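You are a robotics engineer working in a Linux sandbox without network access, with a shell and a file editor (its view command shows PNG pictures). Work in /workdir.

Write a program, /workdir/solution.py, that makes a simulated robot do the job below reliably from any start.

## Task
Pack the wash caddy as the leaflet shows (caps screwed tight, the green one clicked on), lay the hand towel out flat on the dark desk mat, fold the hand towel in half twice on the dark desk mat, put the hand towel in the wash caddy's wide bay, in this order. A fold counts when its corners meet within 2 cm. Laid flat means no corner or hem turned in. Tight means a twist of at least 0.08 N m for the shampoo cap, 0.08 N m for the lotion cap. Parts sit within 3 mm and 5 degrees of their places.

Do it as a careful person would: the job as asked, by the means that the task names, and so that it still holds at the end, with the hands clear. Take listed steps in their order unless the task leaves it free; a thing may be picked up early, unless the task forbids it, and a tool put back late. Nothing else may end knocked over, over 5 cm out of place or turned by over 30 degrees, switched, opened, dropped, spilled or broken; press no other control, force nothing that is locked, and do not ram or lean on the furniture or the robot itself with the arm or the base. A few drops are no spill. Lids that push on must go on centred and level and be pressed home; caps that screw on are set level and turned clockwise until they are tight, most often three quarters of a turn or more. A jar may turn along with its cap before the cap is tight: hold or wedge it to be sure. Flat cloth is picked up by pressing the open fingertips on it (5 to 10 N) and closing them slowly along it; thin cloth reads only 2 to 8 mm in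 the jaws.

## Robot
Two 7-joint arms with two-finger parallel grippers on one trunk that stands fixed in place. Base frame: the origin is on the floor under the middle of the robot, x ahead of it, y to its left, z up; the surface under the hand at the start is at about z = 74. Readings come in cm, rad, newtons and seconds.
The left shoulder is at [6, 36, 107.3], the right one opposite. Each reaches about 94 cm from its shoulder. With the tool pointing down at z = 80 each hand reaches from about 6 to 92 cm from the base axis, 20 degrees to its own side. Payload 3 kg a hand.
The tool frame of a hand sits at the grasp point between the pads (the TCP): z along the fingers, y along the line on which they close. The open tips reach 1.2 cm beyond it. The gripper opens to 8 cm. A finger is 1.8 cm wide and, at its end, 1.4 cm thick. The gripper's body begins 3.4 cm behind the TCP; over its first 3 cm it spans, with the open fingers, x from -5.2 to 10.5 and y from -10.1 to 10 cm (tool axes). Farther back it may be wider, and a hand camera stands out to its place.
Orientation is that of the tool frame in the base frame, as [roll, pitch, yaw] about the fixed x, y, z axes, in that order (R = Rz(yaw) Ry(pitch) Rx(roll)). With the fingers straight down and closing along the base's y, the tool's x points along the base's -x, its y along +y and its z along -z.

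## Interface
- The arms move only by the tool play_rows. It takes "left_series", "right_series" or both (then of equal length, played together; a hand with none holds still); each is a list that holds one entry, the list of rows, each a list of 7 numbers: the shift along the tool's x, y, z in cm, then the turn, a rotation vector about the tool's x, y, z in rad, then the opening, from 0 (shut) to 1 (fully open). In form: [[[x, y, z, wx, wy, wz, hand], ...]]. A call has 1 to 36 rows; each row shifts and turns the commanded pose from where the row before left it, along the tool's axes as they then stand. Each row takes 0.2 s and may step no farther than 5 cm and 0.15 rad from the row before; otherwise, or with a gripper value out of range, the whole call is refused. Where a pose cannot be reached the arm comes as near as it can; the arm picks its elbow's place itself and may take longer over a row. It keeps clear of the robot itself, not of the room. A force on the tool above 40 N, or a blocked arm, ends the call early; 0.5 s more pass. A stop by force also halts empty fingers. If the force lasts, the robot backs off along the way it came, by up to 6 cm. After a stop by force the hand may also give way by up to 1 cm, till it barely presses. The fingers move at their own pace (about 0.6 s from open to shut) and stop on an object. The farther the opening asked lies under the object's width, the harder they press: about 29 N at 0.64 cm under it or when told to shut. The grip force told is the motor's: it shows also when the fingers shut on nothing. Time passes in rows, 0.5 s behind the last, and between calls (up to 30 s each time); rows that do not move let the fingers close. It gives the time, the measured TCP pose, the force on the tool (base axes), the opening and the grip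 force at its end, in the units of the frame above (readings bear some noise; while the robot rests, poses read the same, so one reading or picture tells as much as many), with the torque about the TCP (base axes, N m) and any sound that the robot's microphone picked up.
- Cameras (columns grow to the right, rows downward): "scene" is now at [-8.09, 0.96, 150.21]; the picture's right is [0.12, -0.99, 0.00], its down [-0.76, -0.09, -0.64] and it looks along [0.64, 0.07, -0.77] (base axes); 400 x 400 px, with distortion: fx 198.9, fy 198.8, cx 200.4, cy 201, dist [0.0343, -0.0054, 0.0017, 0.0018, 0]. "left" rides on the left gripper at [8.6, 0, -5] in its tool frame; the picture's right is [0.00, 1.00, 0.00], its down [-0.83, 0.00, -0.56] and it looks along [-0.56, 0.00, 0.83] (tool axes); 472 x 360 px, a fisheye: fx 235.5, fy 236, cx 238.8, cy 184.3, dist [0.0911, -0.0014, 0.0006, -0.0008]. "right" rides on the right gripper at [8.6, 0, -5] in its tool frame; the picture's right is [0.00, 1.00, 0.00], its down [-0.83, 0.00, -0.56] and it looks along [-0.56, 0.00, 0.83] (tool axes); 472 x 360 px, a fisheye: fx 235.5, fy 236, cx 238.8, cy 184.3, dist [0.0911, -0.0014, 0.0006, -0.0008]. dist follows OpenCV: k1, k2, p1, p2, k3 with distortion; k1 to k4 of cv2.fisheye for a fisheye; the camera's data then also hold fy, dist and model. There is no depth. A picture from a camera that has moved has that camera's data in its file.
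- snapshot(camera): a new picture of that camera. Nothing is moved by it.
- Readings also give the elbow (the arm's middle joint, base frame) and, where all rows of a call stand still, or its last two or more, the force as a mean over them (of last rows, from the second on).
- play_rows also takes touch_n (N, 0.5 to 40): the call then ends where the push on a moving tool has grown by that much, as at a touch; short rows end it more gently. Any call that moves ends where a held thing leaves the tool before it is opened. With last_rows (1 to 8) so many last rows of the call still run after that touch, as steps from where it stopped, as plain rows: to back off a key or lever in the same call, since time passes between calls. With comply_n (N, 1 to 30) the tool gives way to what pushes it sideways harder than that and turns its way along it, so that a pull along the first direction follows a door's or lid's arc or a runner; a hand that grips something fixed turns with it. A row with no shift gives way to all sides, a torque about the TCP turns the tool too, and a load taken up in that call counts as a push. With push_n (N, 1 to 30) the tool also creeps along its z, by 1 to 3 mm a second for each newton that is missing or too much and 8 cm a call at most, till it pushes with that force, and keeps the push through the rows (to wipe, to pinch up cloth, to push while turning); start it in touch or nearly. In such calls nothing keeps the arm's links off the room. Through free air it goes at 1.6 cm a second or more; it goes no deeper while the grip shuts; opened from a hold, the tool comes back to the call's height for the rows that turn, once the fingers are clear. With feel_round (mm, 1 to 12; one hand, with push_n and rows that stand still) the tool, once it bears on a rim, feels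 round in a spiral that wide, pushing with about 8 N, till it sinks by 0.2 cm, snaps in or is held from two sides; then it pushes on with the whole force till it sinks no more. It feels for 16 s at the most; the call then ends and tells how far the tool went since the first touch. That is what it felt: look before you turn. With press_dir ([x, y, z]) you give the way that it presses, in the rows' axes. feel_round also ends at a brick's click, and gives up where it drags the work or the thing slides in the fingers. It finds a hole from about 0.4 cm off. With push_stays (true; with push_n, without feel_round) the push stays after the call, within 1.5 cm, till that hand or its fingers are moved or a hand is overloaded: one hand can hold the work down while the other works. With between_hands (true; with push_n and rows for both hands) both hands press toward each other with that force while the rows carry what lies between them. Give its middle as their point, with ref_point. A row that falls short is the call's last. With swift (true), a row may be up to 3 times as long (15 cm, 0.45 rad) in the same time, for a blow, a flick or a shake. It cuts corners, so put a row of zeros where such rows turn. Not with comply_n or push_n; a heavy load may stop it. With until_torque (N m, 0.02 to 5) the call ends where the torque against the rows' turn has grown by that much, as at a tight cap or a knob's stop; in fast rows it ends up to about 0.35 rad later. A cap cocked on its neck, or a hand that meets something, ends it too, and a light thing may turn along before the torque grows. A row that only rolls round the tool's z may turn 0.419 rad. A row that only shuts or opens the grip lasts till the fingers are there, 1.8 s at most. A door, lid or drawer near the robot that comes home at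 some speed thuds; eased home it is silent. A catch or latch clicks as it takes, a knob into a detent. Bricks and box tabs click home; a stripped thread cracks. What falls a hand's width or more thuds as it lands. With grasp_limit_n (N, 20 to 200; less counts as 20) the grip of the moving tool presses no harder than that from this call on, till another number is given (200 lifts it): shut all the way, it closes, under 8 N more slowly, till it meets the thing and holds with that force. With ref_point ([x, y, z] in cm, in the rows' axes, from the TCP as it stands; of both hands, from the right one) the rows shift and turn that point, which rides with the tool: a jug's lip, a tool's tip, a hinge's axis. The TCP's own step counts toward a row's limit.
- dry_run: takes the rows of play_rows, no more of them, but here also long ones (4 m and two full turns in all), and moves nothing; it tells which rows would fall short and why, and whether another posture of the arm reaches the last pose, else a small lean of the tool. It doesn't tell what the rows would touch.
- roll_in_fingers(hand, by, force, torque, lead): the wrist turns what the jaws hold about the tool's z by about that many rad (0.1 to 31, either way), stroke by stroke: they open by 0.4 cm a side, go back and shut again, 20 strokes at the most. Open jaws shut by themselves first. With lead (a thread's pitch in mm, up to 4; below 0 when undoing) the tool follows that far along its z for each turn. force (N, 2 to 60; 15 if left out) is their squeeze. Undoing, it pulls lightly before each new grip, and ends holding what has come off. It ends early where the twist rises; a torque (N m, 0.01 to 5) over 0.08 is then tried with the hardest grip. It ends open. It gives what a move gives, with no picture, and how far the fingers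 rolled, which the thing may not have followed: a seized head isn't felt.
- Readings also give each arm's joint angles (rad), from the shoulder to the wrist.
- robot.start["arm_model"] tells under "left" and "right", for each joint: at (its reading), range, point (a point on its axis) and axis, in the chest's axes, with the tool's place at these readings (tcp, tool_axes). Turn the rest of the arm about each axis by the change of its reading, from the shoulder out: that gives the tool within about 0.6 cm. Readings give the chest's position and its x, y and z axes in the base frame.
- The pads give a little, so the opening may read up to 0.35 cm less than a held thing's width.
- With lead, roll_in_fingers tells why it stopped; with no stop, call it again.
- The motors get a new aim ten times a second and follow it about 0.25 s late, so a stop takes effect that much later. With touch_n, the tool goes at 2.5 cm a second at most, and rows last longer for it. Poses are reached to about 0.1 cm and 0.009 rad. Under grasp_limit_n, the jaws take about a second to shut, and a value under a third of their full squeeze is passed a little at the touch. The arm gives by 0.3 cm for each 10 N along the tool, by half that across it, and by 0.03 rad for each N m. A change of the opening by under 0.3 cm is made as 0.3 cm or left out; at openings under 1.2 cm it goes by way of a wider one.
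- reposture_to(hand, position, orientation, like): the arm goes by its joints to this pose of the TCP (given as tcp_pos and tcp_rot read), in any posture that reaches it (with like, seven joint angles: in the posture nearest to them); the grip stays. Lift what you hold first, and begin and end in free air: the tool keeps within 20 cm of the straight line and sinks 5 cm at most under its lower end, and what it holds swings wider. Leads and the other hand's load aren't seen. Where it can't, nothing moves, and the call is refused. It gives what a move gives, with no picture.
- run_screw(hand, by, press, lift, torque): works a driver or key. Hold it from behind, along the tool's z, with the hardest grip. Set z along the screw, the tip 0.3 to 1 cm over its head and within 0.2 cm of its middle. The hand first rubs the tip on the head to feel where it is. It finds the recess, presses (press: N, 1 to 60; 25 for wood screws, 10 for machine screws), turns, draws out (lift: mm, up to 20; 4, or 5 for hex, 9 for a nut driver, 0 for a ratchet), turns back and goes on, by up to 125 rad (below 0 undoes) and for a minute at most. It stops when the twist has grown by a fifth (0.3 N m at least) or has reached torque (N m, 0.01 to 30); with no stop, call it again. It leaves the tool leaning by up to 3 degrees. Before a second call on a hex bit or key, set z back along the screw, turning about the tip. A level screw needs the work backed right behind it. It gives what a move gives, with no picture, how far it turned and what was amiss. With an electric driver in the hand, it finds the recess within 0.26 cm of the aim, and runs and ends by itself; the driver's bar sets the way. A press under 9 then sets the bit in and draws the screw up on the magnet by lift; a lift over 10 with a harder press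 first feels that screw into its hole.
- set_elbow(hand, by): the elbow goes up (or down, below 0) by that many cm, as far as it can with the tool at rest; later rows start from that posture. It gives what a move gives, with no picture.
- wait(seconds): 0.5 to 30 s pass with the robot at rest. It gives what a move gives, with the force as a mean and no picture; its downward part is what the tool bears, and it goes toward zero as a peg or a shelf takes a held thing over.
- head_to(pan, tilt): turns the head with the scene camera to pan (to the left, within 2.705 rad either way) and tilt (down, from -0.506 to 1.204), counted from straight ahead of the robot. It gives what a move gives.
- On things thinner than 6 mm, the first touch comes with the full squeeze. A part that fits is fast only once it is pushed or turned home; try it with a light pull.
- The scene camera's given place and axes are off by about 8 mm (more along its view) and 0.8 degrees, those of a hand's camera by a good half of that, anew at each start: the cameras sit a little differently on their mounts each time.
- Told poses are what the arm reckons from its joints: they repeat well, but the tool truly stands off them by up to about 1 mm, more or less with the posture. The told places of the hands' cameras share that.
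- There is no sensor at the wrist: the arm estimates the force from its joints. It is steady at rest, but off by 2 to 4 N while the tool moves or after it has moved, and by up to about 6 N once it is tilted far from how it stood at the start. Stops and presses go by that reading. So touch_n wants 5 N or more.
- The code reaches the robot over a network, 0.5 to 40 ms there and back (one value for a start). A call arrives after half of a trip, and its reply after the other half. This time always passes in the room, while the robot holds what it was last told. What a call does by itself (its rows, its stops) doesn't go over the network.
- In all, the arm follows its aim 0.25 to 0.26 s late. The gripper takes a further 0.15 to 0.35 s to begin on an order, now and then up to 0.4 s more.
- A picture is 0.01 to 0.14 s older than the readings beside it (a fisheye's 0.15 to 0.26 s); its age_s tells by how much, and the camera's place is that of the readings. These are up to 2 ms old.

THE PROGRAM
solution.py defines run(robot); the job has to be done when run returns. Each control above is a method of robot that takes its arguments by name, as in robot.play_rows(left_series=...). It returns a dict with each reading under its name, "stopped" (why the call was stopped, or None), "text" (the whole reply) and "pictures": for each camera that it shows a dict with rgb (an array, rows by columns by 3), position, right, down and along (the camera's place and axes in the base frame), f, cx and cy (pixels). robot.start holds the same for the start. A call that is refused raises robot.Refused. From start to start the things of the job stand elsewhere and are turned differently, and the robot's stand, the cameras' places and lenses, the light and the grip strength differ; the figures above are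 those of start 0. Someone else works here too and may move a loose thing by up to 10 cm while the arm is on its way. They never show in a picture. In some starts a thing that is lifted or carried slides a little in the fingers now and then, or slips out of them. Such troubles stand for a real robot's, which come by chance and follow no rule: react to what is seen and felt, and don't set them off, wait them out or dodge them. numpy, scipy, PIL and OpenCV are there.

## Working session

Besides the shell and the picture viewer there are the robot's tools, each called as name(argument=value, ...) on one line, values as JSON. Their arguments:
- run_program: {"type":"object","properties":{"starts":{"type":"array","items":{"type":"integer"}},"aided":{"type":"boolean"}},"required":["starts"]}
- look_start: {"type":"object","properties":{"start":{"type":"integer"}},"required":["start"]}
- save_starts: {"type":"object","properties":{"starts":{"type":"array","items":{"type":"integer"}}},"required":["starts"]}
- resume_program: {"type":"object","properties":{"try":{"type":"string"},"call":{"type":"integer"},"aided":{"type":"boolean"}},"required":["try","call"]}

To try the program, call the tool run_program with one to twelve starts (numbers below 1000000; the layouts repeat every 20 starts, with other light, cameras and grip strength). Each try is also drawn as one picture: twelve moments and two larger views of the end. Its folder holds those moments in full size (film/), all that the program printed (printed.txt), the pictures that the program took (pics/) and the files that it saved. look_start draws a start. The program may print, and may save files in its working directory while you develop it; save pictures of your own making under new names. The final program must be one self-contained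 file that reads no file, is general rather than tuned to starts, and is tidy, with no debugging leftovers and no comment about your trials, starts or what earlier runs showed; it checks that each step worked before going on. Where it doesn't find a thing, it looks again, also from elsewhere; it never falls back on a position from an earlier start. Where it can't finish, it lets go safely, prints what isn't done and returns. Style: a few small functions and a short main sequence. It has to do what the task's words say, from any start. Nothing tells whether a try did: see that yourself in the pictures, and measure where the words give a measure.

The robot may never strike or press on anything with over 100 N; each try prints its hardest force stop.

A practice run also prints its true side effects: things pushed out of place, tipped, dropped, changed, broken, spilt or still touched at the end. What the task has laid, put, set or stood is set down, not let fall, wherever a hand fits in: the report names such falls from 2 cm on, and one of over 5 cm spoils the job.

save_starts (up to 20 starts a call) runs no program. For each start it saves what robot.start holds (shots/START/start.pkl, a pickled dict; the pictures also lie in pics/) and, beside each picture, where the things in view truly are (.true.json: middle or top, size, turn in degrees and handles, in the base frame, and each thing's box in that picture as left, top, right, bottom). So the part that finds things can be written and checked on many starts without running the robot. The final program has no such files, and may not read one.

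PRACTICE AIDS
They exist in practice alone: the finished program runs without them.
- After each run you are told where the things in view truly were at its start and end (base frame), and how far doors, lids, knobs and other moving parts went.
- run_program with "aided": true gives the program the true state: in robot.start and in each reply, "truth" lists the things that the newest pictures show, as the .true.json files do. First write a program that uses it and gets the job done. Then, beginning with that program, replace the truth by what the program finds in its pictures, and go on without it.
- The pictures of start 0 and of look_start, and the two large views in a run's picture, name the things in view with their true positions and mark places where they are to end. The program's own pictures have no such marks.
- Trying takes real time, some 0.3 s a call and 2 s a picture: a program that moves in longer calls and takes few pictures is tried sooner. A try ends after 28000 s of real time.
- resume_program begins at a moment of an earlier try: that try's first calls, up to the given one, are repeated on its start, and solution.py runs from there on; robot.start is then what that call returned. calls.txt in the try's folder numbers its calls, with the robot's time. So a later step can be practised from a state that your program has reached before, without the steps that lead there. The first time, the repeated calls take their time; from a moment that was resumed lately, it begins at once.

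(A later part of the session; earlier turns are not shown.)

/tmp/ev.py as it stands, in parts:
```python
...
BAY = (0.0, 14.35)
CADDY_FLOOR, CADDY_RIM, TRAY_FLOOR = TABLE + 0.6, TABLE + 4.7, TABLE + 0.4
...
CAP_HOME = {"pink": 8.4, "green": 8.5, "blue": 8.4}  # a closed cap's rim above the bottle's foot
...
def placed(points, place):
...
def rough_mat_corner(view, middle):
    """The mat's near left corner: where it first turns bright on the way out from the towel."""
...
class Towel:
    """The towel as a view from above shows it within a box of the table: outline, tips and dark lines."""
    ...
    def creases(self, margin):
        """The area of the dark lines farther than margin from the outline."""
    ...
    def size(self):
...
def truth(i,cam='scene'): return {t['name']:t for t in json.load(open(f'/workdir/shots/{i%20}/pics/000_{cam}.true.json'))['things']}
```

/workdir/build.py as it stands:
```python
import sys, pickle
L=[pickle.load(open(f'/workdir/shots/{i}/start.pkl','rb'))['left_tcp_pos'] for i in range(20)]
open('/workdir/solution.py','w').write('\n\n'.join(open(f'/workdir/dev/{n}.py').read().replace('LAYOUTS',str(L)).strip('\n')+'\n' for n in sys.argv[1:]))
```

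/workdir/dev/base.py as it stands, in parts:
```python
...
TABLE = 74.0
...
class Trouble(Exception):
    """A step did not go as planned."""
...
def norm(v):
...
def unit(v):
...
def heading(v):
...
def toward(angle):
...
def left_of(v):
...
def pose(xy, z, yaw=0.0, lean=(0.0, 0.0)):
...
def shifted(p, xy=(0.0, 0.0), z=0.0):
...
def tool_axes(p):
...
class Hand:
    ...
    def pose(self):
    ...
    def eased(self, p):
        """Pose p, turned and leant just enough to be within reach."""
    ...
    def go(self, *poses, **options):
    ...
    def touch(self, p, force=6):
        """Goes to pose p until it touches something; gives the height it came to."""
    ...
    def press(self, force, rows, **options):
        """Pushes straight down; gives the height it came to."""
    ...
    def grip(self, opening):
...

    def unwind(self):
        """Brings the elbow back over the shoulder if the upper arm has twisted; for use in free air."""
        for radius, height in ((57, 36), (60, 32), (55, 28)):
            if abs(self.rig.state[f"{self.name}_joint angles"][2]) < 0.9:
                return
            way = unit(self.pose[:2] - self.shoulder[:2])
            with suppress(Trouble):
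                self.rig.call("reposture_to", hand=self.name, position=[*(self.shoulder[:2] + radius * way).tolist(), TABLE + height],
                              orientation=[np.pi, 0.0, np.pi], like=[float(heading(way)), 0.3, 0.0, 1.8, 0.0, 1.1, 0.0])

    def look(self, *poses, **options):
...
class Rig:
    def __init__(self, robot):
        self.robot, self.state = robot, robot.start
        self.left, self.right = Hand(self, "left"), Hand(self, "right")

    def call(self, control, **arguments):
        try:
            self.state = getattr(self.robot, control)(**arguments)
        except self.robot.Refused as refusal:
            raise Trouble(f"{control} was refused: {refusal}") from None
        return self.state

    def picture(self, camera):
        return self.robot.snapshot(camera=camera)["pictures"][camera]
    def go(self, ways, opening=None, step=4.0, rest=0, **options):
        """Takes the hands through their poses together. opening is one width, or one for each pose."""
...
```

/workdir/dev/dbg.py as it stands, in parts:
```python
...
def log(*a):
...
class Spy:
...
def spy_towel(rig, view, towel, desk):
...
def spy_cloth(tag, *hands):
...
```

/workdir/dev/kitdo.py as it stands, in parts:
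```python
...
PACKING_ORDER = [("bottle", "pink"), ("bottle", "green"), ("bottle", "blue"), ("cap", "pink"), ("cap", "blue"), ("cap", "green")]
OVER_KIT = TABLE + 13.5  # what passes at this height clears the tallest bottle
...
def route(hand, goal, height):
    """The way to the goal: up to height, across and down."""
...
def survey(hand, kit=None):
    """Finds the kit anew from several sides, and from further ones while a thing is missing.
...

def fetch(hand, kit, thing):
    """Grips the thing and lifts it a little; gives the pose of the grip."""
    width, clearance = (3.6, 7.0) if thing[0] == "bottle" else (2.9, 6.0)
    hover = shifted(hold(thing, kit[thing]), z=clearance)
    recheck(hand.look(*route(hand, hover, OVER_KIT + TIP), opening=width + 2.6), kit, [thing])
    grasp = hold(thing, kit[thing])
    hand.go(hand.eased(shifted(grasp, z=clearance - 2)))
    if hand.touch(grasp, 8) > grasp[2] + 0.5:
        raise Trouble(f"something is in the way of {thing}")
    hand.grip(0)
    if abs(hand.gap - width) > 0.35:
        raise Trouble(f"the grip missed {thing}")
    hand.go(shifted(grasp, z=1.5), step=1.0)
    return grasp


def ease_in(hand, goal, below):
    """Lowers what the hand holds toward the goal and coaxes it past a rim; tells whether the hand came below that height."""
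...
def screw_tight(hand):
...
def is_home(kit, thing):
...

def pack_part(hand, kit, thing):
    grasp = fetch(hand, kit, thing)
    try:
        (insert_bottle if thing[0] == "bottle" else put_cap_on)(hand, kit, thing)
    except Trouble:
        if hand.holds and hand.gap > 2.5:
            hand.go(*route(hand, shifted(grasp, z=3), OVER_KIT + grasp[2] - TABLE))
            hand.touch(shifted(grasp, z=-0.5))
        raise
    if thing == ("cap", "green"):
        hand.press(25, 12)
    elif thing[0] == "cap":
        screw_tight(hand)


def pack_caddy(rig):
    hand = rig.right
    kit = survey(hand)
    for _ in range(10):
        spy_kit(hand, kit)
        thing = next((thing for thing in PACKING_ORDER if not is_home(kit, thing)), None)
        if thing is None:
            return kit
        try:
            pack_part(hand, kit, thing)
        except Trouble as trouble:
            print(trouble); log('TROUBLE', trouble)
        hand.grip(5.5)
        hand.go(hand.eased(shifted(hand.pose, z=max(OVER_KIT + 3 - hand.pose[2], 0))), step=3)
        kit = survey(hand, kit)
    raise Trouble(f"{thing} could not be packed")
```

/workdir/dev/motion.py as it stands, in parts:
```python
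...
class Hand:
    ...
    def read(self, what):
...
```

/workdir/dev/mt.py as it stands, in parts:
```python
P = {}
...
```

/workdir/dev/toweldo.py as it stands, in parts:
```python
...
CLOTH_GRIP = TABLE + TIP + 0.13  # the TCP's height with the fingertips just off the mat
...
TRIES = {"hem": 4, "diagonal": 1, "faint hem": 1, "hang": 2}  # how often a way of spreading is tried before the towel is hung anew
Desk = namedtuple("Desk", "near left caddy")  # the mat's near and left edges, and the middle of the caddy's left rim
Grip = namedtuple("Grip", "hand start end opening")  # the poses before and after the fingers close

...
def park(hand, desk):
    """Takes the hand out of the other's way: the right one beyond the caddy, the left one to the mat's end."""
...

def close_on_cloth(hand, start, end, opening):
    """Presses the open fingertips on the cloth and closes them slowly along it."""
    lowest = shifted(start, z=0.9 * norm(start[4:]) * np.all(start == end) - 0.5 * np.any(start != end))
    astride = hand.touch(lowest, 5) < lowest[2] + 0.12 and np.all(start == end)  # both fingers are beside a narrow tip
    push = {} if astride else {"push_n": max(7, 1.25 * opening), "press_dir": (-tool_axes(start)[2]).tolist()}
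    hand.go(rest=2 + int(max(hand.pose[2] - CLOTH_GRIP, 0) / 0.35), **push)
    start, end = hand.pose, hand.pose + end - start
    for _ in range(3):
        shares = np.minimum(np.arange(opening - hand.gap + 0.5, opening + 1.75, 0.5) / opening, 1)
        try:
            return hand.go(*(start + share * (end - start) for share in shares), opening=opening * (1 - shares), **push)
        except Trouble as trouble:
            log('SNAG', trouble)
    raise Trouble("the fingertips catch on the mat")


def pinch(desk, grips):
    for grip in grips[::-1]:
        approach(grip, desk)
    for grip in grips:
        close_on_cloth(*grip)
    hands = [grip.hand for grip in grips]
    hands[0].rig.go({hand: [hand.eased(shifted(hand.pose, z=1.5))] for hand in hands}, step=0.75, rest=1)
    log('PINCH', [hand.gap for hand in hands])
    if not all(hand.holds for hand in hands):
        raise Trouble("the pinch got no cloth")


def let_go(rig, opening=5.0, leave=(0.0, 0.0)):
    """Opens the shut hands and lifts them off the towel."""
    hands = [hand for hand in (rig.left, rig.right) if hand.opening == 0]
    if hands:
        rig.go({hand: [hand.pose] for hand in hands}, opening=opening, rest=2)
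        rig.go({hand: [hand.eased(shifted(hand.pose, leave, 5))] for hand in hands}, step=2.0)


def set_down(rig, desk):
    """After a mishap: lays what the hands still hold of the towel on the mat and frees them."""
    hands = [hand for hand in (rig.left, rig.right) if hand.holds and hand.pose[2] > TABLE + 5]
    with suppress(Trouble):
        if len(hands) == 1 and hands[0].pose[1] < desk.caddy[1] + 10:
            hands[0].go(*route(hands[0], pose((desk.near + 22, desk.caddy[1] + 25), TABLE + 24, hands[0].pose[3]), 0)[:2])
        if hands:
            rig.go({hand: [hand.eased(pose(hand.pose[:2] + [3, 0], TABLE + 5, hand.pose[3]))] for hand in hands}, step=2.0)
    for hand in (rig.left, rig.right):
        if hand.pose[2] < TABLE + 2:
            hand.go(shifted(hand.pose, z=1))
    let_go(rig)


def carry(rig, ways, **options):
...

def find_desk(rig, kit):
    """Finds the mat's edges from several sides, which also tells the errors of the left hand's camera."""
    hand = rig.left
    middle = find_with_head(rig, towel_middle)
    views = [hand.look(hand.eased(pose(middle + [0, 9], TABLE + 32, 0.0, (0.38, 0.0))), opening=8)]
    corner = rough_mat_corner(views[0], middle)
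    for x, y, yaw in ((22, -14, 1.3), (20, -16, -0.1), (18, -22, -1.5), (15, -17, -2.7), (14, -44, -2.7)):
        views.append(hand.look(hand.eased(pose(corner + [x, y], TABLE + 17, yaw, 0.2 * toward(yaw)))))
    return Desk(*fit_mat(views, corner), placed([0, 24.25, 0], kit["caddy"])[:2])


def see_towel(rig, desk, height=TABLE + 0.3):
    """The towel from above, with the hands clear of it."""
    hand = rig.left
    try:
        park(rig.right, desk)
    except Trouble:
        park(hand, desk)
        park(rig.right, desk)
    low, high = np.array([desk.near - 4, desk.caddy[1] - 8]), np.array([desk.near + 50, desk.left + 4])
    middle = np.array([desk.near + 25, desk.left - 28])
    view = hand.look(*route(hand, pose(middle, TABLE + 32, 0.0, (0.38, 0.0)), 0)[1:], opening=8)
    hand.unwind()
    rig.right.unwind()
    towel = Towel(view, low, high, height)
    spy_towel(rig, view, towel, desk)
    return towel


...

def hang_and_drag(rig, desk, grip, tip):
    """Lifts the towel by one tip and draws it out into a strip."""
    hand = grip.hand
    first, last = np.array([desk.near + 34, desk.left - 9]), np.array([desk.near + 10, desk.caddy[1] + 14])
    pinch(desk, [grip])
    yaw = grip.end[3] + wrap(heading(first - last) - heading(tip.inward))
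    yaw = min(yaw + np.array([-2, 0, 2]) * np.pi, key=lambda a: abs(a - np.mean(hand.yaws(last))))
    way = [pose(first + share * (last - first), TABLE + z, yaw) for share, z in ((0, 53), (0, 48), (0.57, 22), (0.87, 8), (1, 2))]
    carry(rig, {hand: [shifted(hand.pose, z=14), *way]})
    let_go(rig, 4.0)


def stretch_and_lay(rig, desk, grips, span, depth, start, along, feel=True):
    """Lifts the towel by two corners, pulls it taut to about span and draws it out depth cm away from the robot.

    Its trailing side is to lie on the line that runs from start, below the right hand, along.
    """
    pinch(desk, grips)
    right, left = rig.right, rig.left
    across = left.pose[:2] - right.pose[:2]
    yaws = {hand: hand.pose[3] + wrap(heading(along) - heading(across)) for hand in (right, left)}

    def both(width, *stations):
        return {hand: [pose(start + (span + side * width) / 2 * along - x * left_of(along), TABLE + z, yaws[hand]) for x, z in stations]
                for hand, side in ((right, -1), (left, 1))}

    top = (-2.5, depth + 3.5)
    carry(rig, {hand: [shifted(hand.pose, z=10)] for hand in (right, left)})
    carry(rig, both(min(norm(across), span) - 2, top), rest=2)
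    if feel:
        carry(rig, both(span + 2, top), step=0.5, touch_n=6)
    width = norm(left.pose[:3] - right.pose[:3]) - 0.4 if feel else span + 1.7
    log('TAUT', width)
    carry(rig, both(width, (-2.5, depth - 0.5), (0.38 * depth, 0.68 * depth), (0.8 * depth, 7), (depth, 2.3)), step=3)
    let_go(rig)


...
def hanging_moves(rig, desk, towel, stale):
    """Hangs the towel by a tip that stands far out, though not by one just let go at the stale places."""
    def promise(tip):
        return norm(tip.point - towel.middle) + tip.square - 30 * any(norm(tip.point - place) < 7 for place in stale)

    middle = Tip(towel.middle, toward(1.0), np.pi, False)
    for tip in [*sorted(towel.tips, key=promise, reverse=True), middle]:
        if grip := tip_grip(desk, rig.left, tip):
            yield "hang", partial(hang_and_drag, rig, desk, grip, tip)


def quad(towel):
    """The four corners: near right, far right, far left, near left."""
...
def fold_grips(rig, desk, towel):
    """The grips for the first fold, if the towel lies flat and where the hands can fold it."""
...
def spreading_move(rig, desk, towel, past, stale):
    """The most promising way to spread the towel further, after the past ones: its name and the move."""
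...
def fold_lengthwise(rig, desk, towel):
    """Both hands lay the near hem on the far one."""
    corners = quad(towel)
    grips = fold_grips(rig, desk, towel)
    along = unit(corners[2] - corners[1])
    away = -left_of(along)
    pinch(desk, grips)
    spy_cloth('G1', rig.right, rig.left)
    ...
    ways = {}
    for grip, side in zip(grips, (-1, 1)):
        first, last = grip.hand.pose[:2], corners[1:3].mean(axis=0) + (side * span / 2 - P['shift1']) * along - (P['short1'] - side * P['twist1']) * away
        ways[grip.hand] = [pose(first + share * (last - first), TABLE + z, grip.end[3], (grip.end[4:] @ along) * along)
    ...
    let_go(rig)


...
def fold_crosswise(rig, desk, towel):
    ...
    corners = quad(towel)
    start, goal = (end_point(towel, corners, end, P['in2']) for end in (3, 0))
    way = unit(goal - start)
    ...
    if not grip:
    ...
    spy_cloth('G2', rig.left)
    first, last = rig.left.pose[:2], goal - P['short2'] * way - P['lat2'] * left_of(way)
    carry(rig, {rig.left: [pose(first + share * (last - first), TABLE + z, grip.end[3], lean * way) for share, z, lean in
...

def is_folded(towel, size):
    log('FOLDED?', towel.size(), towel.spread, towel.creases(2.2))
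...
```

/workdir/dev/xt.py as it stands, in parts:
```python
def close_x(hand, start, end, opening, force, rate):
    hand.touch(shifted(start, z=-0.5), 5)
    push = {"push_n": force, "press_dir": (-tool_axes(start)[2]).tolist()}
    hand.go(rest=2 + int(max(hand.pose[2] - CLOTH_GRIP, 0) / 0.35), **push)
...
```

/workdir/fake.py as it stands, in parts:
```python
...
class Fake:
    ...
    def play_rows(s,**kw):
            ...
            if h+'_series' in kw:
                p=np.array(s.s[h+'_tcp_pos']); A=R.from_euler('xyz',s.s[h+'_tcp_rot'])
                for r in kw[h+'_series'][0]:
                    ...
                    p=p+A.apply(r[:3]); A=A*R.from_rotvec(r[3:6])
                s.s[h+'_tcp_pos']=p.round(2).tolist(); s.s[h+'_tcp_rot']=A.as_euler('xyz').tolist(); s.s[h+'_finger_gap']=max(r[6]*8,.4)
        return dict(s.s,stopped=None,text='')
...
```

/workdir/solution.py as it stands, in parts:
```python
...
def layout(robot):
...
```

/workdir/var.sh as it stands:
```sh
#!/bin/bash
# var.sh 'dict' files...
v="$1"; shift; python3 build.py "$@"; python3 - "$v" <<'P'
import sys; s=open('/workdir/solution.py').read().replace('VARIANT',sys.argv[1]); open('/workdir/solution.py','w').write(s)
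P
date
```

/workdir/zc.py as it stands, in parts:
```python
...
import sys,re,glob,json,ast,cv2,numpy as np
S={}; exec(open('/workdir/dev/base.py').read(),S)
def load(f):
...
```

View /workdir/v/a.png

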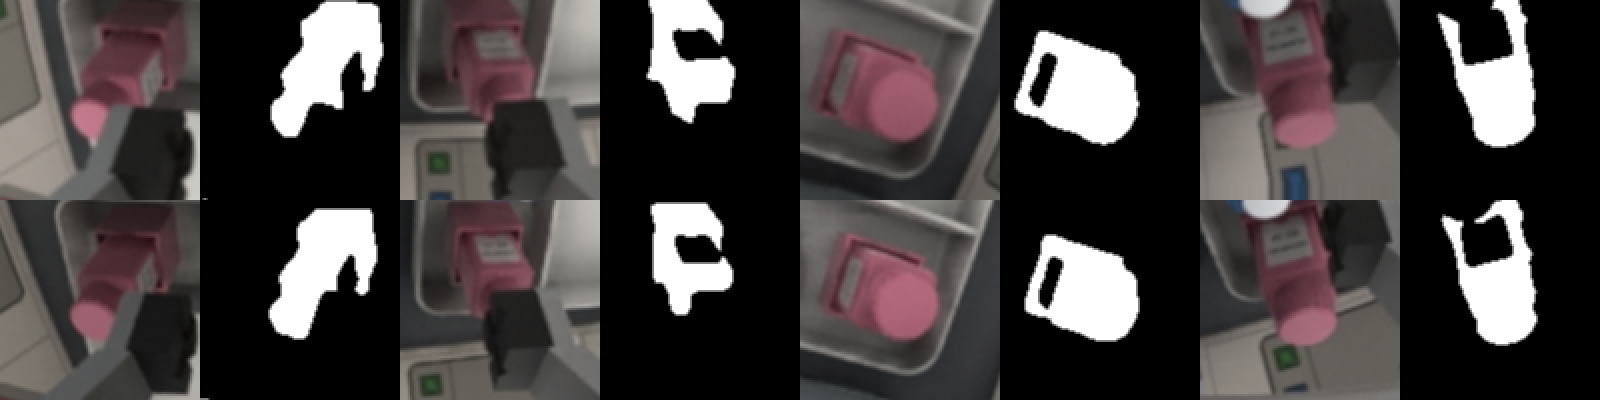

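```bash
cd /workdir; cp dev/toweldo.py dev/toweldo_027.py; cp dev/kitdo.py dev/kitdo_027.py; python3 - <<'E'
import re
def sub(path, pairs):
    s=open(path).read()
    for a,b in pairs:
        assert s.count(a)==1,(path,a,s.count(a)); s=s.replace(a,b)
    open(path,'w').write(s)
sub('dev/base.py',[
("        self.robot, self.state = robot, robot.start\n","        self.robot, self.state, self.snaps = robot, robot.start, 0\n"),
("from None\n        return self.state\n","from None\n        self.snaps += \"heard: snap\" in self.state[\"text\"]\n        return self.state\n"),
("""    def unwind(self):""",'''    def withdraw(self, height):
        """Opens and goes straight up to at least that height."""
        self.grip(max(self.opening, 5.5))
        self.go(self.eased(shifted(self.pose, z=max(height - self.pose[2], 0))), step=3)

    def unwind(self):'''),
])
sub('dev/kitdo.py',[
('''def fetch(hand, kit, thing):
    """Grips the thing and lifts it a little; gives the pose of the grip."""''','''def grip_part(hand, kit, thing):
    """Closes the fingers on the thing; gives the pose of the grip."""'''),
("    hand.go(shifted(grasp, z=1.5), step=1.0)\n    return grasp\n","    return grasp\n"),
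('''def pack_part(hand, kit, thing):
    grasp = fetch(hand, kit, thing)
    try:
''','''def bring(hand, kit, thing, grasp):
    """Takes the gripped thing to its place, or else back to where it stood."""
    hand.go(shifted(grasp, z=1.5), step=1.0)
    try:
'''),
('''        raise
    if thing == ("cap", "green"):
        hand.press(25, 12)
    elif thing[0] == "cap":
        screw_tight(hand)
''','''        raise


def pack_part(hand, kit, thing):
    """Puts a bottle in its socket, or a cap on its bottle and makes it fast."""
    snaps, resting = hand.rig.snaps, kit[thing][2] > CADDY_RIM
    grasp = grip_part(hand, kit, thing)
    if resting:
        ease_in(hand, shifted(grasp, z=-2), grasp[2] - kit[thing][2] + CADDY_FLOOR + CAP_HOME[thing[1]] + 1.1)
    else:
        bring(hand, kit, thing, grasp)
    if thing == ("cap", "green"):
        hand.press(30 if resting else 25, 12)
        if hand.rig.snaps == snaps and not resting:
            raise Trouble("the green cap did not click")
    elif thing[0] == "cap":
        screw_tight(hand)
'''),
('''    hand = rig.right
    kit = survey(hand)
    for _ in range(10):''','''    hand, loose = rig.right, {thing for thing in PACKING_ORDER if thing[0] == "cap"}
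    kit = survey(hand)
    for _ in range(14):'''),
("if not is_home(kit, thing)), None)","if thing in loose or not is_home(kit, thing)), None)"),
('''            pack_part(hand, kit, thing)
        except Trouble as trouble:
            print(trouble); log('TROUBLE', trouble)
        hand.grip(5.5)
        hand.go(hand.eased(shifted(hand.pose, z=max(OVER_KIT + 3 - hand.pose[2], 0))), step=3)
''','''            pack_part(hand, kit, thing)
            loose.discard(thing)
        except Trouble as trouble:
            print("trying again:", trouble); log('TROUBLE', trouble)
        hand.withdraw(OVER_KIT + 3)
'''),
])
s=open('dev/toweldo.py').read()
i=s.index('def is_folded(')
s=s[:i]+'''def is_folded(towel, folds):
    """Whether the towel has the size that so many neat folds give it, with no hem or ridge across it."""
    log('FOLDED?', towel.size(), towel.spread, towel.creases(2.2))
    return np.all(np.abs(towel.size() - FOLDED_SIZES[folds]) < 1.25) and towel.creases(2.2) < 4


def spread_ridge(hand, way):
    """Lowers the pinched ridge, strokes it flat that way with the opening finger and lifts the hand off."""
    hand.touch(shifted(hand.pose, z=TABLE + 2 - hand.pose[2]), 8)
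    hand.press(8, 6)
    spy_cloth('REL3', hand)
    widths, here = np.linspace(hand.gap, 8, 12), hand.pose
    hand.go(*(shifted(here, (width - widths[0]) / 2 * way) for width in widths), opening=widths, rest=2,
            push_n=8, press_dir=(-tool_axes(here)[2]).tolist())
    hand.go(hand.eased(shifted(hand.pose, -way, 6)), step=2)


def lay_in_bay(rig, desk, caddy, towel):
    """The left hand pinches up a ridge near the packet's closed end and draws the packet in over the bay's rim."""
    hand, corners = rig.left, quad(towel)
    closed, other = corners[2:].mean(axis=0), corners[:2].mean(axis=0)
    way, along = unit(closed - other), toward(caddy[3])
    heel = closed - 10.5 * way - 2.6 * left_of(way)
    pinch(desk, [Grip(hand, *(pose(heel + by * way, CLOTH_GRIP, heading(way) - np.pi / 2) for by in (4.0, 0.5)), 8.0, 20)])
    spy_cloth('G3', hand)
    if hand.gap < 1.65:
        spread_ridge(hand, way)
        raise Trouble("the pinch missed the lowest layer")
    here, spot = hand.pose, placed([BAY[0] + 0.5, BAY[1] - 2, 0], caddy)[:2]
    last = hand.eased(pose(spot + 3 * along, TABLE + 3.5, heading(along) - np.pi / 2))
    rise = [pose(here[:2] - back * way, TABLE + z, here[3]) for back, z in ((2, 8.5), (6, 15.5), (7, 26))]
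    over, *descent = (pose(spot - back * along, TABLE + z, last[3], lean * along if lean else last[4:]) for back, z, lean in
                      ((18.5, 26, 0.25), (18.5, 14, 0.25), (12, 11, 0.12), (6, 9, 0), (0, 6.5, 0)))
    carry(rig, {hand: rise}, step=2)
    carry(rig, {hand: [over]}, step=2.5, rest=2)
    spy_cloth('H3', hand)
    carry(rig, {hand: descent}, step=1.3)
    spread_ridge(hand, along)


def put_in_bay(rig, desk, kit, towel):
    """Lays the packet in the bay; if it does not lie neatly there, takes it back to the mat."""
    hand, caddy = rig.left, survey(rig.right, kit)["caddy"]
    park(rig.right, desk)
    lay_in_bay(rig, desk, caddy, towel)
    bay = placed([*BAY, 0], caddy)[:2]
    view = hand.look(*route(hand, pose(bay, TABLE + 22, -1.2, 0.3 * toward(-1.2)), 0), opening=8)
    towel = Towel(view, bay - 18, bay + 18, TABLE + 2)
    spy_towel(rig, view, towel, desk)
    bay_looks(hand, bay)
    if not is_folded(towel, 2) or norm(towel.middle - bay) > 4:
        p = hand.eased(pose(bay + np.clip(towel.middle - bay, -1.5, 1.5), CLOTH_GRIP + CADDY_FLOOR - TABLE, caddy[3] - np.pi / 2))
        hang_and_drag(rig, desk, Grip(hand, p, p, 3.0), toward(-np.pi / 2))
        raise Trouble("the towel did not lie neatly in the bay")


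def stow_towel(rig, kit):
    """Looks at the towel and makes the move that its state calls for, until it lies folded in the bay."""
    desk = find_desk(rig, kit)
    log('DESK', desk, rig.left.mount.round(3).tolist())
    past, stale, folds, smooth = [], [], 0, False
    for _ in range(32):
        towel = see_towel(rig, desk, TABLE + 0.3 + 0.45 * folds)
        folds = folds if folds and is_folded(towel, folds) else 0
        if folds == 2:
            name, move = "bay", partial(put_in_bay, rig, desk, kit, towel)
        elif folds == 1:
            name, move = "fold", partial(fold_crosswise, rig, desk, towel)
        elif smooth and fold_grips(rig, desk, towel):
            name, move = "fold", partial(fold_lengthwise, rig, desk, towel)
        else:
            name, move = spreading_move(rig, desk, towel, past, stale)
        log('MOVE', name)
        past = [*past, name] if name in ("hem", "diagonal", "faint hem") else [name]
        try:
            move()
            if name == "bay":
                return
            folds, smooth = folds + (name == "fold"), name == "hem" and towel.spread > 0.93
        except Trouble as trouble:
            print("trying again:", trouble); log('TROUBLE', trouble)
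            set_down(rig, desk)
            smooth = False
        stale = [hand.pose[:2] for hand in (rig.left, rig.right)]
    raise Trouble("the towel is not folded neatly" if folds < 2 else "the towel is folded but not in the bay")
'''
open('dev/toweldo.py','w').write(s)
sub('dev/toweldo.py',[
('''leans

TRIES''','''leans
FOLDED_SIZES = {1: (14.5, 43.0), 2: (14.6, 21.3)}  # folds: the outline's width and length
TRIES'''),
('Grip = namedtuple("Grip", "hand start end opening")  # the poses before and after the fingers close','Grip = namedtuple("Grip", "hand start end opening force", defaults=[7])  # start, end: the poses before and after the fingers close'),
("def close_on_cloth(hand, start, end, opening):","def close_on_cloth(hand, start, end, opening, force):"),
('"push_n": max(7, 1.25 * opening)','"push_n": force'),
('''def pinch(desk, grips):
''','''def pinch(desk, grips, least=0.1, most=8.0):
    """Takes hold of the cloth, which must then read between least and most in the jaws."""
'''),
('''    if not all(hand.holds for hand in hands):
        raise Trouble("the pinch got no cloth")''','''    if not all(least < hand.gap < most for hand in hands):
        raise Trouble("the pinch got too little or too much cloth")'''),
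('''def find_desk(rig, kit):''','''def look_down(hand, middle, find):
    """A view from above the middle, or else from beside it, and what find makes of that."""
    for offset in ((0, 0), (-5, -12), (5, 8)):
        view = hand.look(*route(hand, pose(middle + offset, TABLE + 32, 0.0, (0.38, 0.0)), 0)[1:], opening=8)
        with suppress(Trouble):
            return view, find(view)
    raise Trouble("cannot see the towel on the mat")


def find_desk(rig, kit):'''),
('''    views = [hand.look(hand.eased(pose(middle + [0, 9], TABLE + 32, 0.0, (0.38, 0.0))), opening=8)]
    corner = rough_mat_corner(views[0], middle)
''','''    *views, corner = look_down(hand, middle + [0, 9], partial(rough_mat_corner, middle=middle))
'''),
('''    middle = np.array([desk.near + 25, desk.left - 28])
    view = hand.look(*route(hand, pose(middle, TABLE + 32, 0.0, (0.38, 0.0)), 0)[1:], opening=8)
''','''    view, towel = look_down(hand, np.array([desk.near + 25, desk.left - 28]), partial(Towel, low=low, high=high, height=height))
'''),
("    towel = Towel(view, low, high, height)\n",""),
("def hang_and_drag(rig, desk, grip, tip):\n    \"\"\"Lifts the towel by one tip and draws it out into a strip.\"\"\"","def hang_and_drag(rig, desk, grip, inward):\n    \"\"\"Lifts the towel by one tip, from which the cloth lies inward, and draws it out into a strip.\"\"\""),
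("heading(tip.inward))\n    yaw = min","heading(inward))\n    yaw = min"),
("partial(hang_and_drag, rig, desk, grip, tip)","partial(hang_and_drag, rig, desk, grip, tip.inward)"),
("    pinch(desk, grips)\n    spy_cloth('G1'","    pinch(desk, grips, 0.35, 0.65)\n    spy_cloth('G1'"),
("(side * span / 2 - P['shift1']) * along - (P['short1'] - side * P['twist1']) * away","(side * span / 2 - 0.55) * along - (3.45 + 0.5 * side) * away"),
("P['in2']","9.3"),
("goal - P['short2'] * way - P['lat2'] * left_of(way)","goal - 3.55 * way + 0.3 * left_of(way)"),
("    pinch(desk, [grip])\n    spy_cloth('G2'","    pinch(desk, [grip], 0.5, 0.95)\n    spy_cloth('G2'"),
])
open('dev/main.py','w').write('''# ---------------------------------------------------------------- the job

def run(robot):
    rig = Rig(robot)
    undone = ["packing the caddy", "folding the towel and putting it in the bay"]
    try:
        kit = pack_caddy(rig)
        undone.pop(0)
        stow_towel(rig, kit)
    except Trouble as trouble:
        print(f"Not done: {', '.join(undone)} ({trouble})"); log('GIVE UP', trouble)
    for hand in (rig.left, rig.right):
        with suppress(Trouble):
            hand.withdraw(TABLE + 28)
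''')
open('dev/dbg.py','a').write('''
def bay_looks(hand, bay):
    if not hand.rig.robot.truth: return
    for yaw, lean, dz in ((-1.2, 0.59, 14), (0.5, 0.1, 12)):
        p = pose((0, 0), 0, yaw, lean * toward(yaw))
        p[:3] = np.r_[bay - [10.5, 7.5], TABLE + 2] - tool_axes(p) @ (np.array([8.6, 0, -5]) + (dz + 9) * np.array([-0.56, 0, 0.83]))
        p[2] = max(p[2], TABLE + 17)
        with suppress(Trouble):
            hand.look(*route(hand, p, 0), opening=8)
            log('CLOOK', 'bay', hand.rig.robot.truth.get('hand towel', {}).get('own_corners'))
''')
open('dev/mf.py','w').write('''_run = run
def run(robot):
    log('P', {}); _run(Spy(robot))
''')
E
sed -n '/^def approach/,/^def close_on/p' dev/toweldo.py
```

```text
def approach(grip, desk):
    hand, goal = grip.hand, grip.start
    y = min(goal[1], desk.caddy[1] + 12) if hand.name == "right" else goal[1]  # low down, the right hand keeps under the left elbow
    over = pose((min(goal[0], max(desk.caddy[0], 45)), y), TABLE + 18, goal[3])
    hand.go(hand.eased(over), hand.eased(shifted(goal, z=9)), hand.eased(shifted(goal, z=5)), opening=grip.opening)


def close_on_cloth(hand, start, end, opening, force):
```

```bash
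cd /workdir; for f in runs/02[3-7]_start*/log.txt; do awk '/^TOP/{s=$3} /^MOVE (hem|faint)/{printf "%s:%s ", substr($2,1,1), s}' $f; done | tr ' ' '\n' | sort | awk -F: '$2<0.8' | uniq -c | awk '{printf "%s x%s  ",$2,$1}'; python3 - <<'E'
def sub(path, pairs):
    s=open(path).read()
    for a,b in pairs:
        assert s.count(a)==1,(path,a,s.count(a)); s=s.replace(a,b)
    open(path,'w').write(s)
sub('/workdir/dev/toweldo.py',[
('''            hand.go(shifted(hand.pose, z=1))
    let_go(rig)
''','''            hand.go(shifted(hand.pose, z=1))
        hand.withdraw(TABLE + 8)
'''),
('''    carry(rig, {hand: descent}, step=1.3)
    spread_ridge(hand, along)''','''    carry(rig, {hand: descent}, step=1.3)
    with suppress(Trouble):  # the look that follows tells how the packet lies
        spread_ridge(hand, along)'''),
('''    hands = [hand for hand in (rig.left, rig.right) if hand.opening == 0]
    if hands:
        rig.go({hand: [hand.pose] for hand in hands}, opening=opening, rest=2)
        rig.go({hand: [hand.eased(shifted(hand.pose, leave, 5))] for hand in hands}, step=2.0)
''','''    hands = [hand for hand in (rig.left, rig.right) if hand.opening == 0]
    rig.go({hand: [hand.pose] for hand in hands}, opening=opening, rest=2)
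    rig.go({hand: [hand.eased(shifted(hand.pose, leave, 5))] for hand in hands}, step=2.0)
'''),
])
E
```

```text
f:0.51 x1  f:0.52 x1  f:0.63 x1  f:0.64 x1  f:0.65 x1  f:0.67 x1  h:0.52 x1  h:0.53 x2  h:0.54 x2  h:0.55 x2  h:0.57 x3  h:0.59 x8  h:0.6 x6  h:0.61 x18  h:0.62 x5  h:0.63 x10  h:0.64 x5  h:0.65 x1  h:0.69 x1  h:0.76 x1  
```

```bash
cd /workdir; cat > sub.py <<'E'
def sub(path, pairs):
    s=open(path).read()
    for a,b in pairs:
        assert s.count(a)==1,(path,a,s.count(a)); s=s.replace(a,b)
    open(path,'w').write(s)
E
python3 - <<'E'
from sub import sub
sub('/workdir/dev/toweldo.py',[
('''def stretch_and_lay(''','''def unfold(rig, desk, spot):
    """Lifts a badly folded towel by its top layer, so that it falls open."""
    p = rig.left.eased(pose(spot, CLOTH_GRIP, -np.pi / 2))
    hang_and_drag(rig, desk, Grip(rig.left, p, p, 3.0), toward(-np.pi / 2))


def stretch_and_lay('''),
('''        p = hand.eased(pose(bay + np.clip(towel.middle - bay, -1.5, 1.5), CLOTH_GRIP + CADDY_FLOOR - TABLE, caddy[3] - np.pi / 2))
        hang_and_drag(rig, desk, Grip(hand, p, p, 3.0), toward(-np.pi / 2))
        raise Trouble("the towel did not lie neatly in the bay")
''','''        unfold(rig, desk, bay + np.clip(towel.middle - bay, -1.5, 1.5))
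        return False
    return True
'''),
('''    """Lays the packet in the bay; if it does not lie neatly there, takes it back to the mat."""''','''    """Lays the packet in the bay and tells whether it lies neatly there; if not, takes it back to the mat."""'''),
('''        folds = folds if folds and is_folded(towel, folds) else 0
        if folds == 2:''','''        if folds and not is_folded(towel, folds):
            name, move = "hang", partial(unfold, rig, desk, towel.middle)
        elif folds == 2:'''),
('''            move()
            if name == "bay":
                return
            folds, smooth = folds + (name == "fold"), name == "hem" and towel.spread > 0.93
''','''            if move():
                return
            folds, smooth = folds + 1 if name == "fold" else 0, name == "hem" and towel.spread > 0.93
'''),
])
open('/workdir/dev/mf.py','w').write('''_run, _is_folded = run, is_folded
_FORCE = [None]
def is_folded(towel, folds):
    ok = _is_folded(towel, folds)
    stage = 3 if abs(towel.origin[0] - towel.middle[0]) < 22 and towel.depth.shape[0] < 200 else folds
    if _FORCE[0] == stage:
        _FORCE[0] = None; log('FORCED', stage, ok); return False
    return ok
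def run(robot):
    _FORCE[0] = VARIANT.get(layout(robot))
    log('P', {}); _run(Spy(robot))
''')
E
./var.sh "{2:1,7:1,4:2,9:2,6:3,19:3}" base dbg kitsee kitdo towelsee toweldo main mf
cat > dev/mt.py <<'E'
def run(robot):
    rig = Rig(Spy(robot))
    c = rig.robot.truth['wash caddy']['centre']
    kit = {'caddy': np.array([c[0], c[1] - 9.75, CADDY_FLOOR, 0])}
    globals()['survey'] = lambda hand, k: kit
    log('P', {})
    try:
        stow_towel(rig, kit)
    except Trouble as t:
        log('GIVE UP', t); print('give up', t)
E
cp solution.py /tmp/full.py; ./var.sh "{}" base dbg kitsee kitdo towelsee toweldo mt; for s in 40 43 46 59; do python3 fake.py 026 $s 2>&1 | tail -3; done; tail -20 /tmp/fake/log.txt | cut -c1-200; cp /tmp/full.py solution.py; python3 -m pyflakes solution.py
```

```text
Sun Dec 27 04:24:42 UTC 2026
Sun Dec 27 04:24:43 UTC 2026
trying again: the pinch got too little or too much cloth
give up the towel is out of reach
40 hang diagonal hem hem hem hem fold fold hang
give up the towel is out of reach
43 hang diagonal hem hem fold hang diagonal hem hang
trying again: the pinch got too little or too much cloth
give up the towel is out of reach
46 hang diagonal faint hem hem fold fold hang
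trying again: the pinch got too little or too much cloth
give up the towel is out of reach
59 hang diagonal hem hem fold fold hang
  #93 snap left
LEAF None [np.float64(58.5), np.float64(-27.0)]
TOP 7 0.27 [([59.8, -1.1], 1), ([73.8, -1.3], 1), ([74.5, 20.3], 1), ([60.1, 19.3], 1)] None None
FOLDED? [14.54, 21.73] 0.27 0.0
MOVE hang
  #94 t=0.0 r=2   l:p[66.93, 9.46, 80.33] F[0.0, 0.0, 0.0] g3.0 q[0.3, 0.2, 0.1, 1.7, -0.0, 1.2, 0.4] 
  #95 t=0.0 r=2  {'touch_n': 5} l:p[66.93, 9.46, 75.33] F[0.0, 0.0, 0.0] g3.0 q[0.3, 0.2, 0.1, 1.7, -0.0, 1.2, 0.4] 
  #96 t=0.0 r=2   l:p[66.93, 9.46, 75.33] F[0.0, 0.0, 0.0] g3.0 q[0.3, 0.2, 0.1, 1.7, -0.0, 1.2, 0.4] 
  #97 t=0.0 r=2   l:p[66.93, 9.46, 75.33] F[0.0, 0.0, 0.0] g0.4 q[0.3, 0.2, 0.1, 1.7, -0.0, 1.2, 0.4] 
  #98 t=0.0 r=2   l:p[66.93, 9.46, 76.83] F[0.0, 0.0, 0.0] g0.4 q[0.3, 0.2, 0.1, 1.7, -0.0, 1.2, 0.4] 
PINCH [0.4]
  #99 t=0.0 r=2   l:p[61.36, 17.64, 96.0] F[0.0, 0.0, 0.0] g0.4 q[0.3, 0.2, 0.1, 1.7, -0.0, 1.2, 0.4] 
  #100 t=0.0 r=2   l:p[51.04, 1.5, 76.0] F[0.0, 0.0, 0.0] g0.4 q[0.3, 0.2, 0.1, 1.7, -0.0, 1.2, 0.4] 
  #101 t=0.0 r=2   l:p[51.04, 1.5, 76.0] F[0.0, 0.0, 0.0] g4.0 q[0.3, 0.2, 0.1, 1.7, -0.0, 1.2, 0.4] 
  #102 t=0.0 r=2   l:p[51.04, 1.5, 81.0] F[0.0, 0.0, 0.0] g4.0 q[0.3, 0.2, 0.1, 1.7, -0.0, 1.2, 0.4] 
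  #103 t=0.0 r=2   l:p[66.04, 20.03, 106.0] F[0.0, 0.0, 0.0] g8.0 q[0.3, 0.2, 0.1, 1.7, -0.0, 1.2, 0.4] 
  #104 snap left
LEAF None [np.float64(58.5), np.float64(-27.0)]
TOP 8 0.09 [([68.5, -20.3], 1), ([68.4, -14.5], 1), ([46.4, -19.2], 0)] None None
GIVE UP the towel is out of reach
python3.13: No module named pyflakes
```

```bash
cd /workdir; python3 - <<'E'
from sub import sub
sub('fake.py',[("                p=np.array(s.s[h+'_tcp_pos']);","                g=s.s[h+'_finger_gap']; shut={6:.7,8:1.9}.get(round(g),.45) if g>2.5 else g\n                p=np.array(s.s[h+'_tcp_pos']);"),("max(r[6]*8,.4)","max(r[6]*8,shut)")])
E
./var.sh "{}" base dbg kitsee kitdo towelsee toweldo mt; for s in 40 43 46 59; do python3 fake.py 026 $s 2>&1 | tail -3; done; tail -28 /tmp/fake/log.txt | cut -c1-130; cp /tmp/full.py solution.py
```

```text
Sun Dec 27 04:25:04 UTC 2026
40 hang diagonal hem hem hem hem fold fold bay
give up the towel is out of reach
43 hang diagonal hem hem fold hang diagonal hem hang
46 hang diagonal faint hem hem fold fold bay
59 hang diagonal hem hem fold fold bay
  #90 t=0.0 r=2   l:p[69.07, 0.66, 84.0] F[0.0, 0.0, 0.0] g7.0 q[0.3, 0.2, 0.1, 1.7, -0.0, 1.2, 0.4] 
  #91 t=0.0 r=2   l:p[66.04, 20.03, 106.0] F[0.0, 0.0, 0.0] g8.0 q[0.3, 0.2, 0.1, 1.7, -0.0, 1.2, 0.4] 
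  #92 snap left
LEAF None [np.float64(58.5), np.float64(-27.0)]
TOP 7 0.26 [([59.9, -0.8], 1), ([73.6, -1.2], 1), ([74.3, 20.3], 1), ([60.1, 19.3], 1)] None None
FOLDED? [14.39, 21.48] 0.26 0.0
MOVE bay
  #93 t=0.0 r=2   l:p[69.63, 13.23, 80.33] F[0.0, 0.0, 0.0] g8.0 q[0.3, 0.2, 0.1, 1.7, -0.0, 1.2, 0.4] 
  #94 t=0.0 r=2  {'touch_n': 5} l:p[69.63, 13.23, 74.83] F[0.0, 0.0, 0.0] g8.0 q[0.3, 0.2, 0.1, 1.7, -0.0, 1.2, 0.4] 
  #95 t=0.0 r=2  {'push_n': 20, 'press_dir': [-0.0, -0.0, 1.0]} l:p[69.63, 13.23, 74.83] F[0.0, 0.0, 0.0] g8.0 q[0.3, 0.2, 0.1, 1.
  #96 t=0.0 r=2  {'push_n': 20, 'press_dir': [-0.0, -0.0, 1.0]} l:p[69.55, 9.73, 74.83] F[0.0, 0.0, 0.0] g1.9 q[0.3, 0.2, 0.1, 1.7
  #97 t=0.0 r=2   l:p[69.55, 9.73, 76.33] F[0.0, 0.0, 0.0] g1.9 q[0.3, 0.2, 0.1, 1.7, -0.0, 1.2, 0.4] 
PINCH [1.9]
G3 [[69.55, 9.73, 76.33, -0.02, 0.0, -0.0]]
  #98 t=0.0 r=2   l:p[69.4, 2.73, 100.0] F[0.0, 0.0, 0.0] g1.9 q[0.3, 0.2, 0.1, 1.7, -0.0, 1.2, 0.4] 
  #99 t=0.0 r=2   l:p[40.5, -24.4, 100.0] F[0.0, 0.0, 0.0] g1.9 q[0.3, 0.2, 0.1, 1.7, -0.0, 1.2, 0.4] 
H3 [[40.5, -24.4, 100.0, -1.57, 0.25, -0.0]]
  #100 t=0.0 r=2   l:p[59.0, -24.4, 80.5] F[0.0, 0.0, 0.0] g1.9 q[0.3, 0.2, 0.1, 1.7, -0.0, 1.2, 0.4] 
  #101 t=0.0 r=2  {'touch_n': 8} l:p[59.0, -24.4, 76.0] F[0.0, 0.0, 0.0] g1.9 q[0.3, 0.2, 0.1, 1.7, -0.0, 1.2, 0.4] 
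  #102 t=0.0 r=2  {'push_n': 8, 'press_dir': [0.18, -0.17, 0.97]} l:p[59.0, -24.4, 76.0] F[0.0, 0.0, 0.0] g1.9 q[0.3, 0.2, 0.1, 1.
REL3 [[59.0, -24.4, 76.0, -1.57, -0.17, 0.18]]
  #103 t=0.0 r=2  {'push_n': 8, 'press_dir': [0.18, -0.17, 0.97]} l:p[62.05, -24.4, 76.0] F[0.0, 0.0, 0.0] g8.0 q[0.3, 0.2, 0.1, 1
  #104 t=0.0 r=2   l:p[61.05, -24.4, 82.0] F[0.0, 0.0, 0.0] g8.0 q[0.3, 0.2, 0.1, 1.7, -0.0, 1.2, 0.4] 
  #105 t=0.0 r=2   l:p[58.5, -22.4, 96.0] F[0.0, 0.0, 0.0] g8.0 q[0.3, 0.2, 0.1, 1.7, -0.0, 1.2, 0.4] 
  #106 snap left
LEAF None [np.float64(58.5), np.float64(-27.0)]
TOP 8 0.25 [([50.0, -31.6], 1), ([68.8, -28.0], 1), ([67.2, -14.4], 1), ([46.5, -17.9], 1)] None None
  #107 t=0.0 r=2   l:p[49.55, -33.89, 91.0] F[0.0, 0.0, 0.0] g8.0 q[0.3, 0.2, 0.1, 1.7, -0.0, 1.2, 0.4] 
```

```bash
cd /workdir; grep -E '^(MOVE |FOLDED|FLAT)' runs/026_start43/log.txt | cut -c1-120; grep -c VARIANT solution.py; tail -12 solution.py
```

```text
MOVE hang
MOVE diagonal
MOVE hem
MOVE hem
FLAT? [27.52, 41.51, 27.48, 41.88] 1.01 [np.True_, np.True_, np.True_, np.True_] 0.0
MOVE fold
FLAT? [27.52, 41.51, 27.48, 41.88] 1.01 [np.True_, np.True_, np.True_, np.True_] 0.0
MOVE hem
FLAT? [27.52, 41.62, 27.3, 41.45] 1.02 [np.True_, np.True_, np.True_, np.True_] 0.0
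MOVE fold
FLAT? [27.52, 41.62, 27.3, 41.45] 1.02 [np.True_, np.True_, np.True_, np.True_] 0.0
FOLDED? [13.99, 42.78] 0.51 0.0
MOVE fold
FOLDED? [14.83, 21.04] 0.26 0.0
MOVE bay
FOLDED? [15.07, 20.57] 0.24 6.0
0

_run, _is_folded = run, is_folded
_FORCE = [None]
def is_folded(towel, folds):
    ok = _is_folded(towel, folds)
    stage = 3 if abs(towel.origin[0] - towel.middle[0]) < 22 and towel.depth.shape[0] < 200 else folds
    if _FORCE[0] == stage:
        _FORCE[0] = None; log('FORCED', stage, ok); return False
    return ok
def run(robot):
    _FORCE[0] = {2:1,7:1,4:2,9:2,6:3,19:3}.get(layout(robot))
    log('P', {}); _run(Spy(robot))
```

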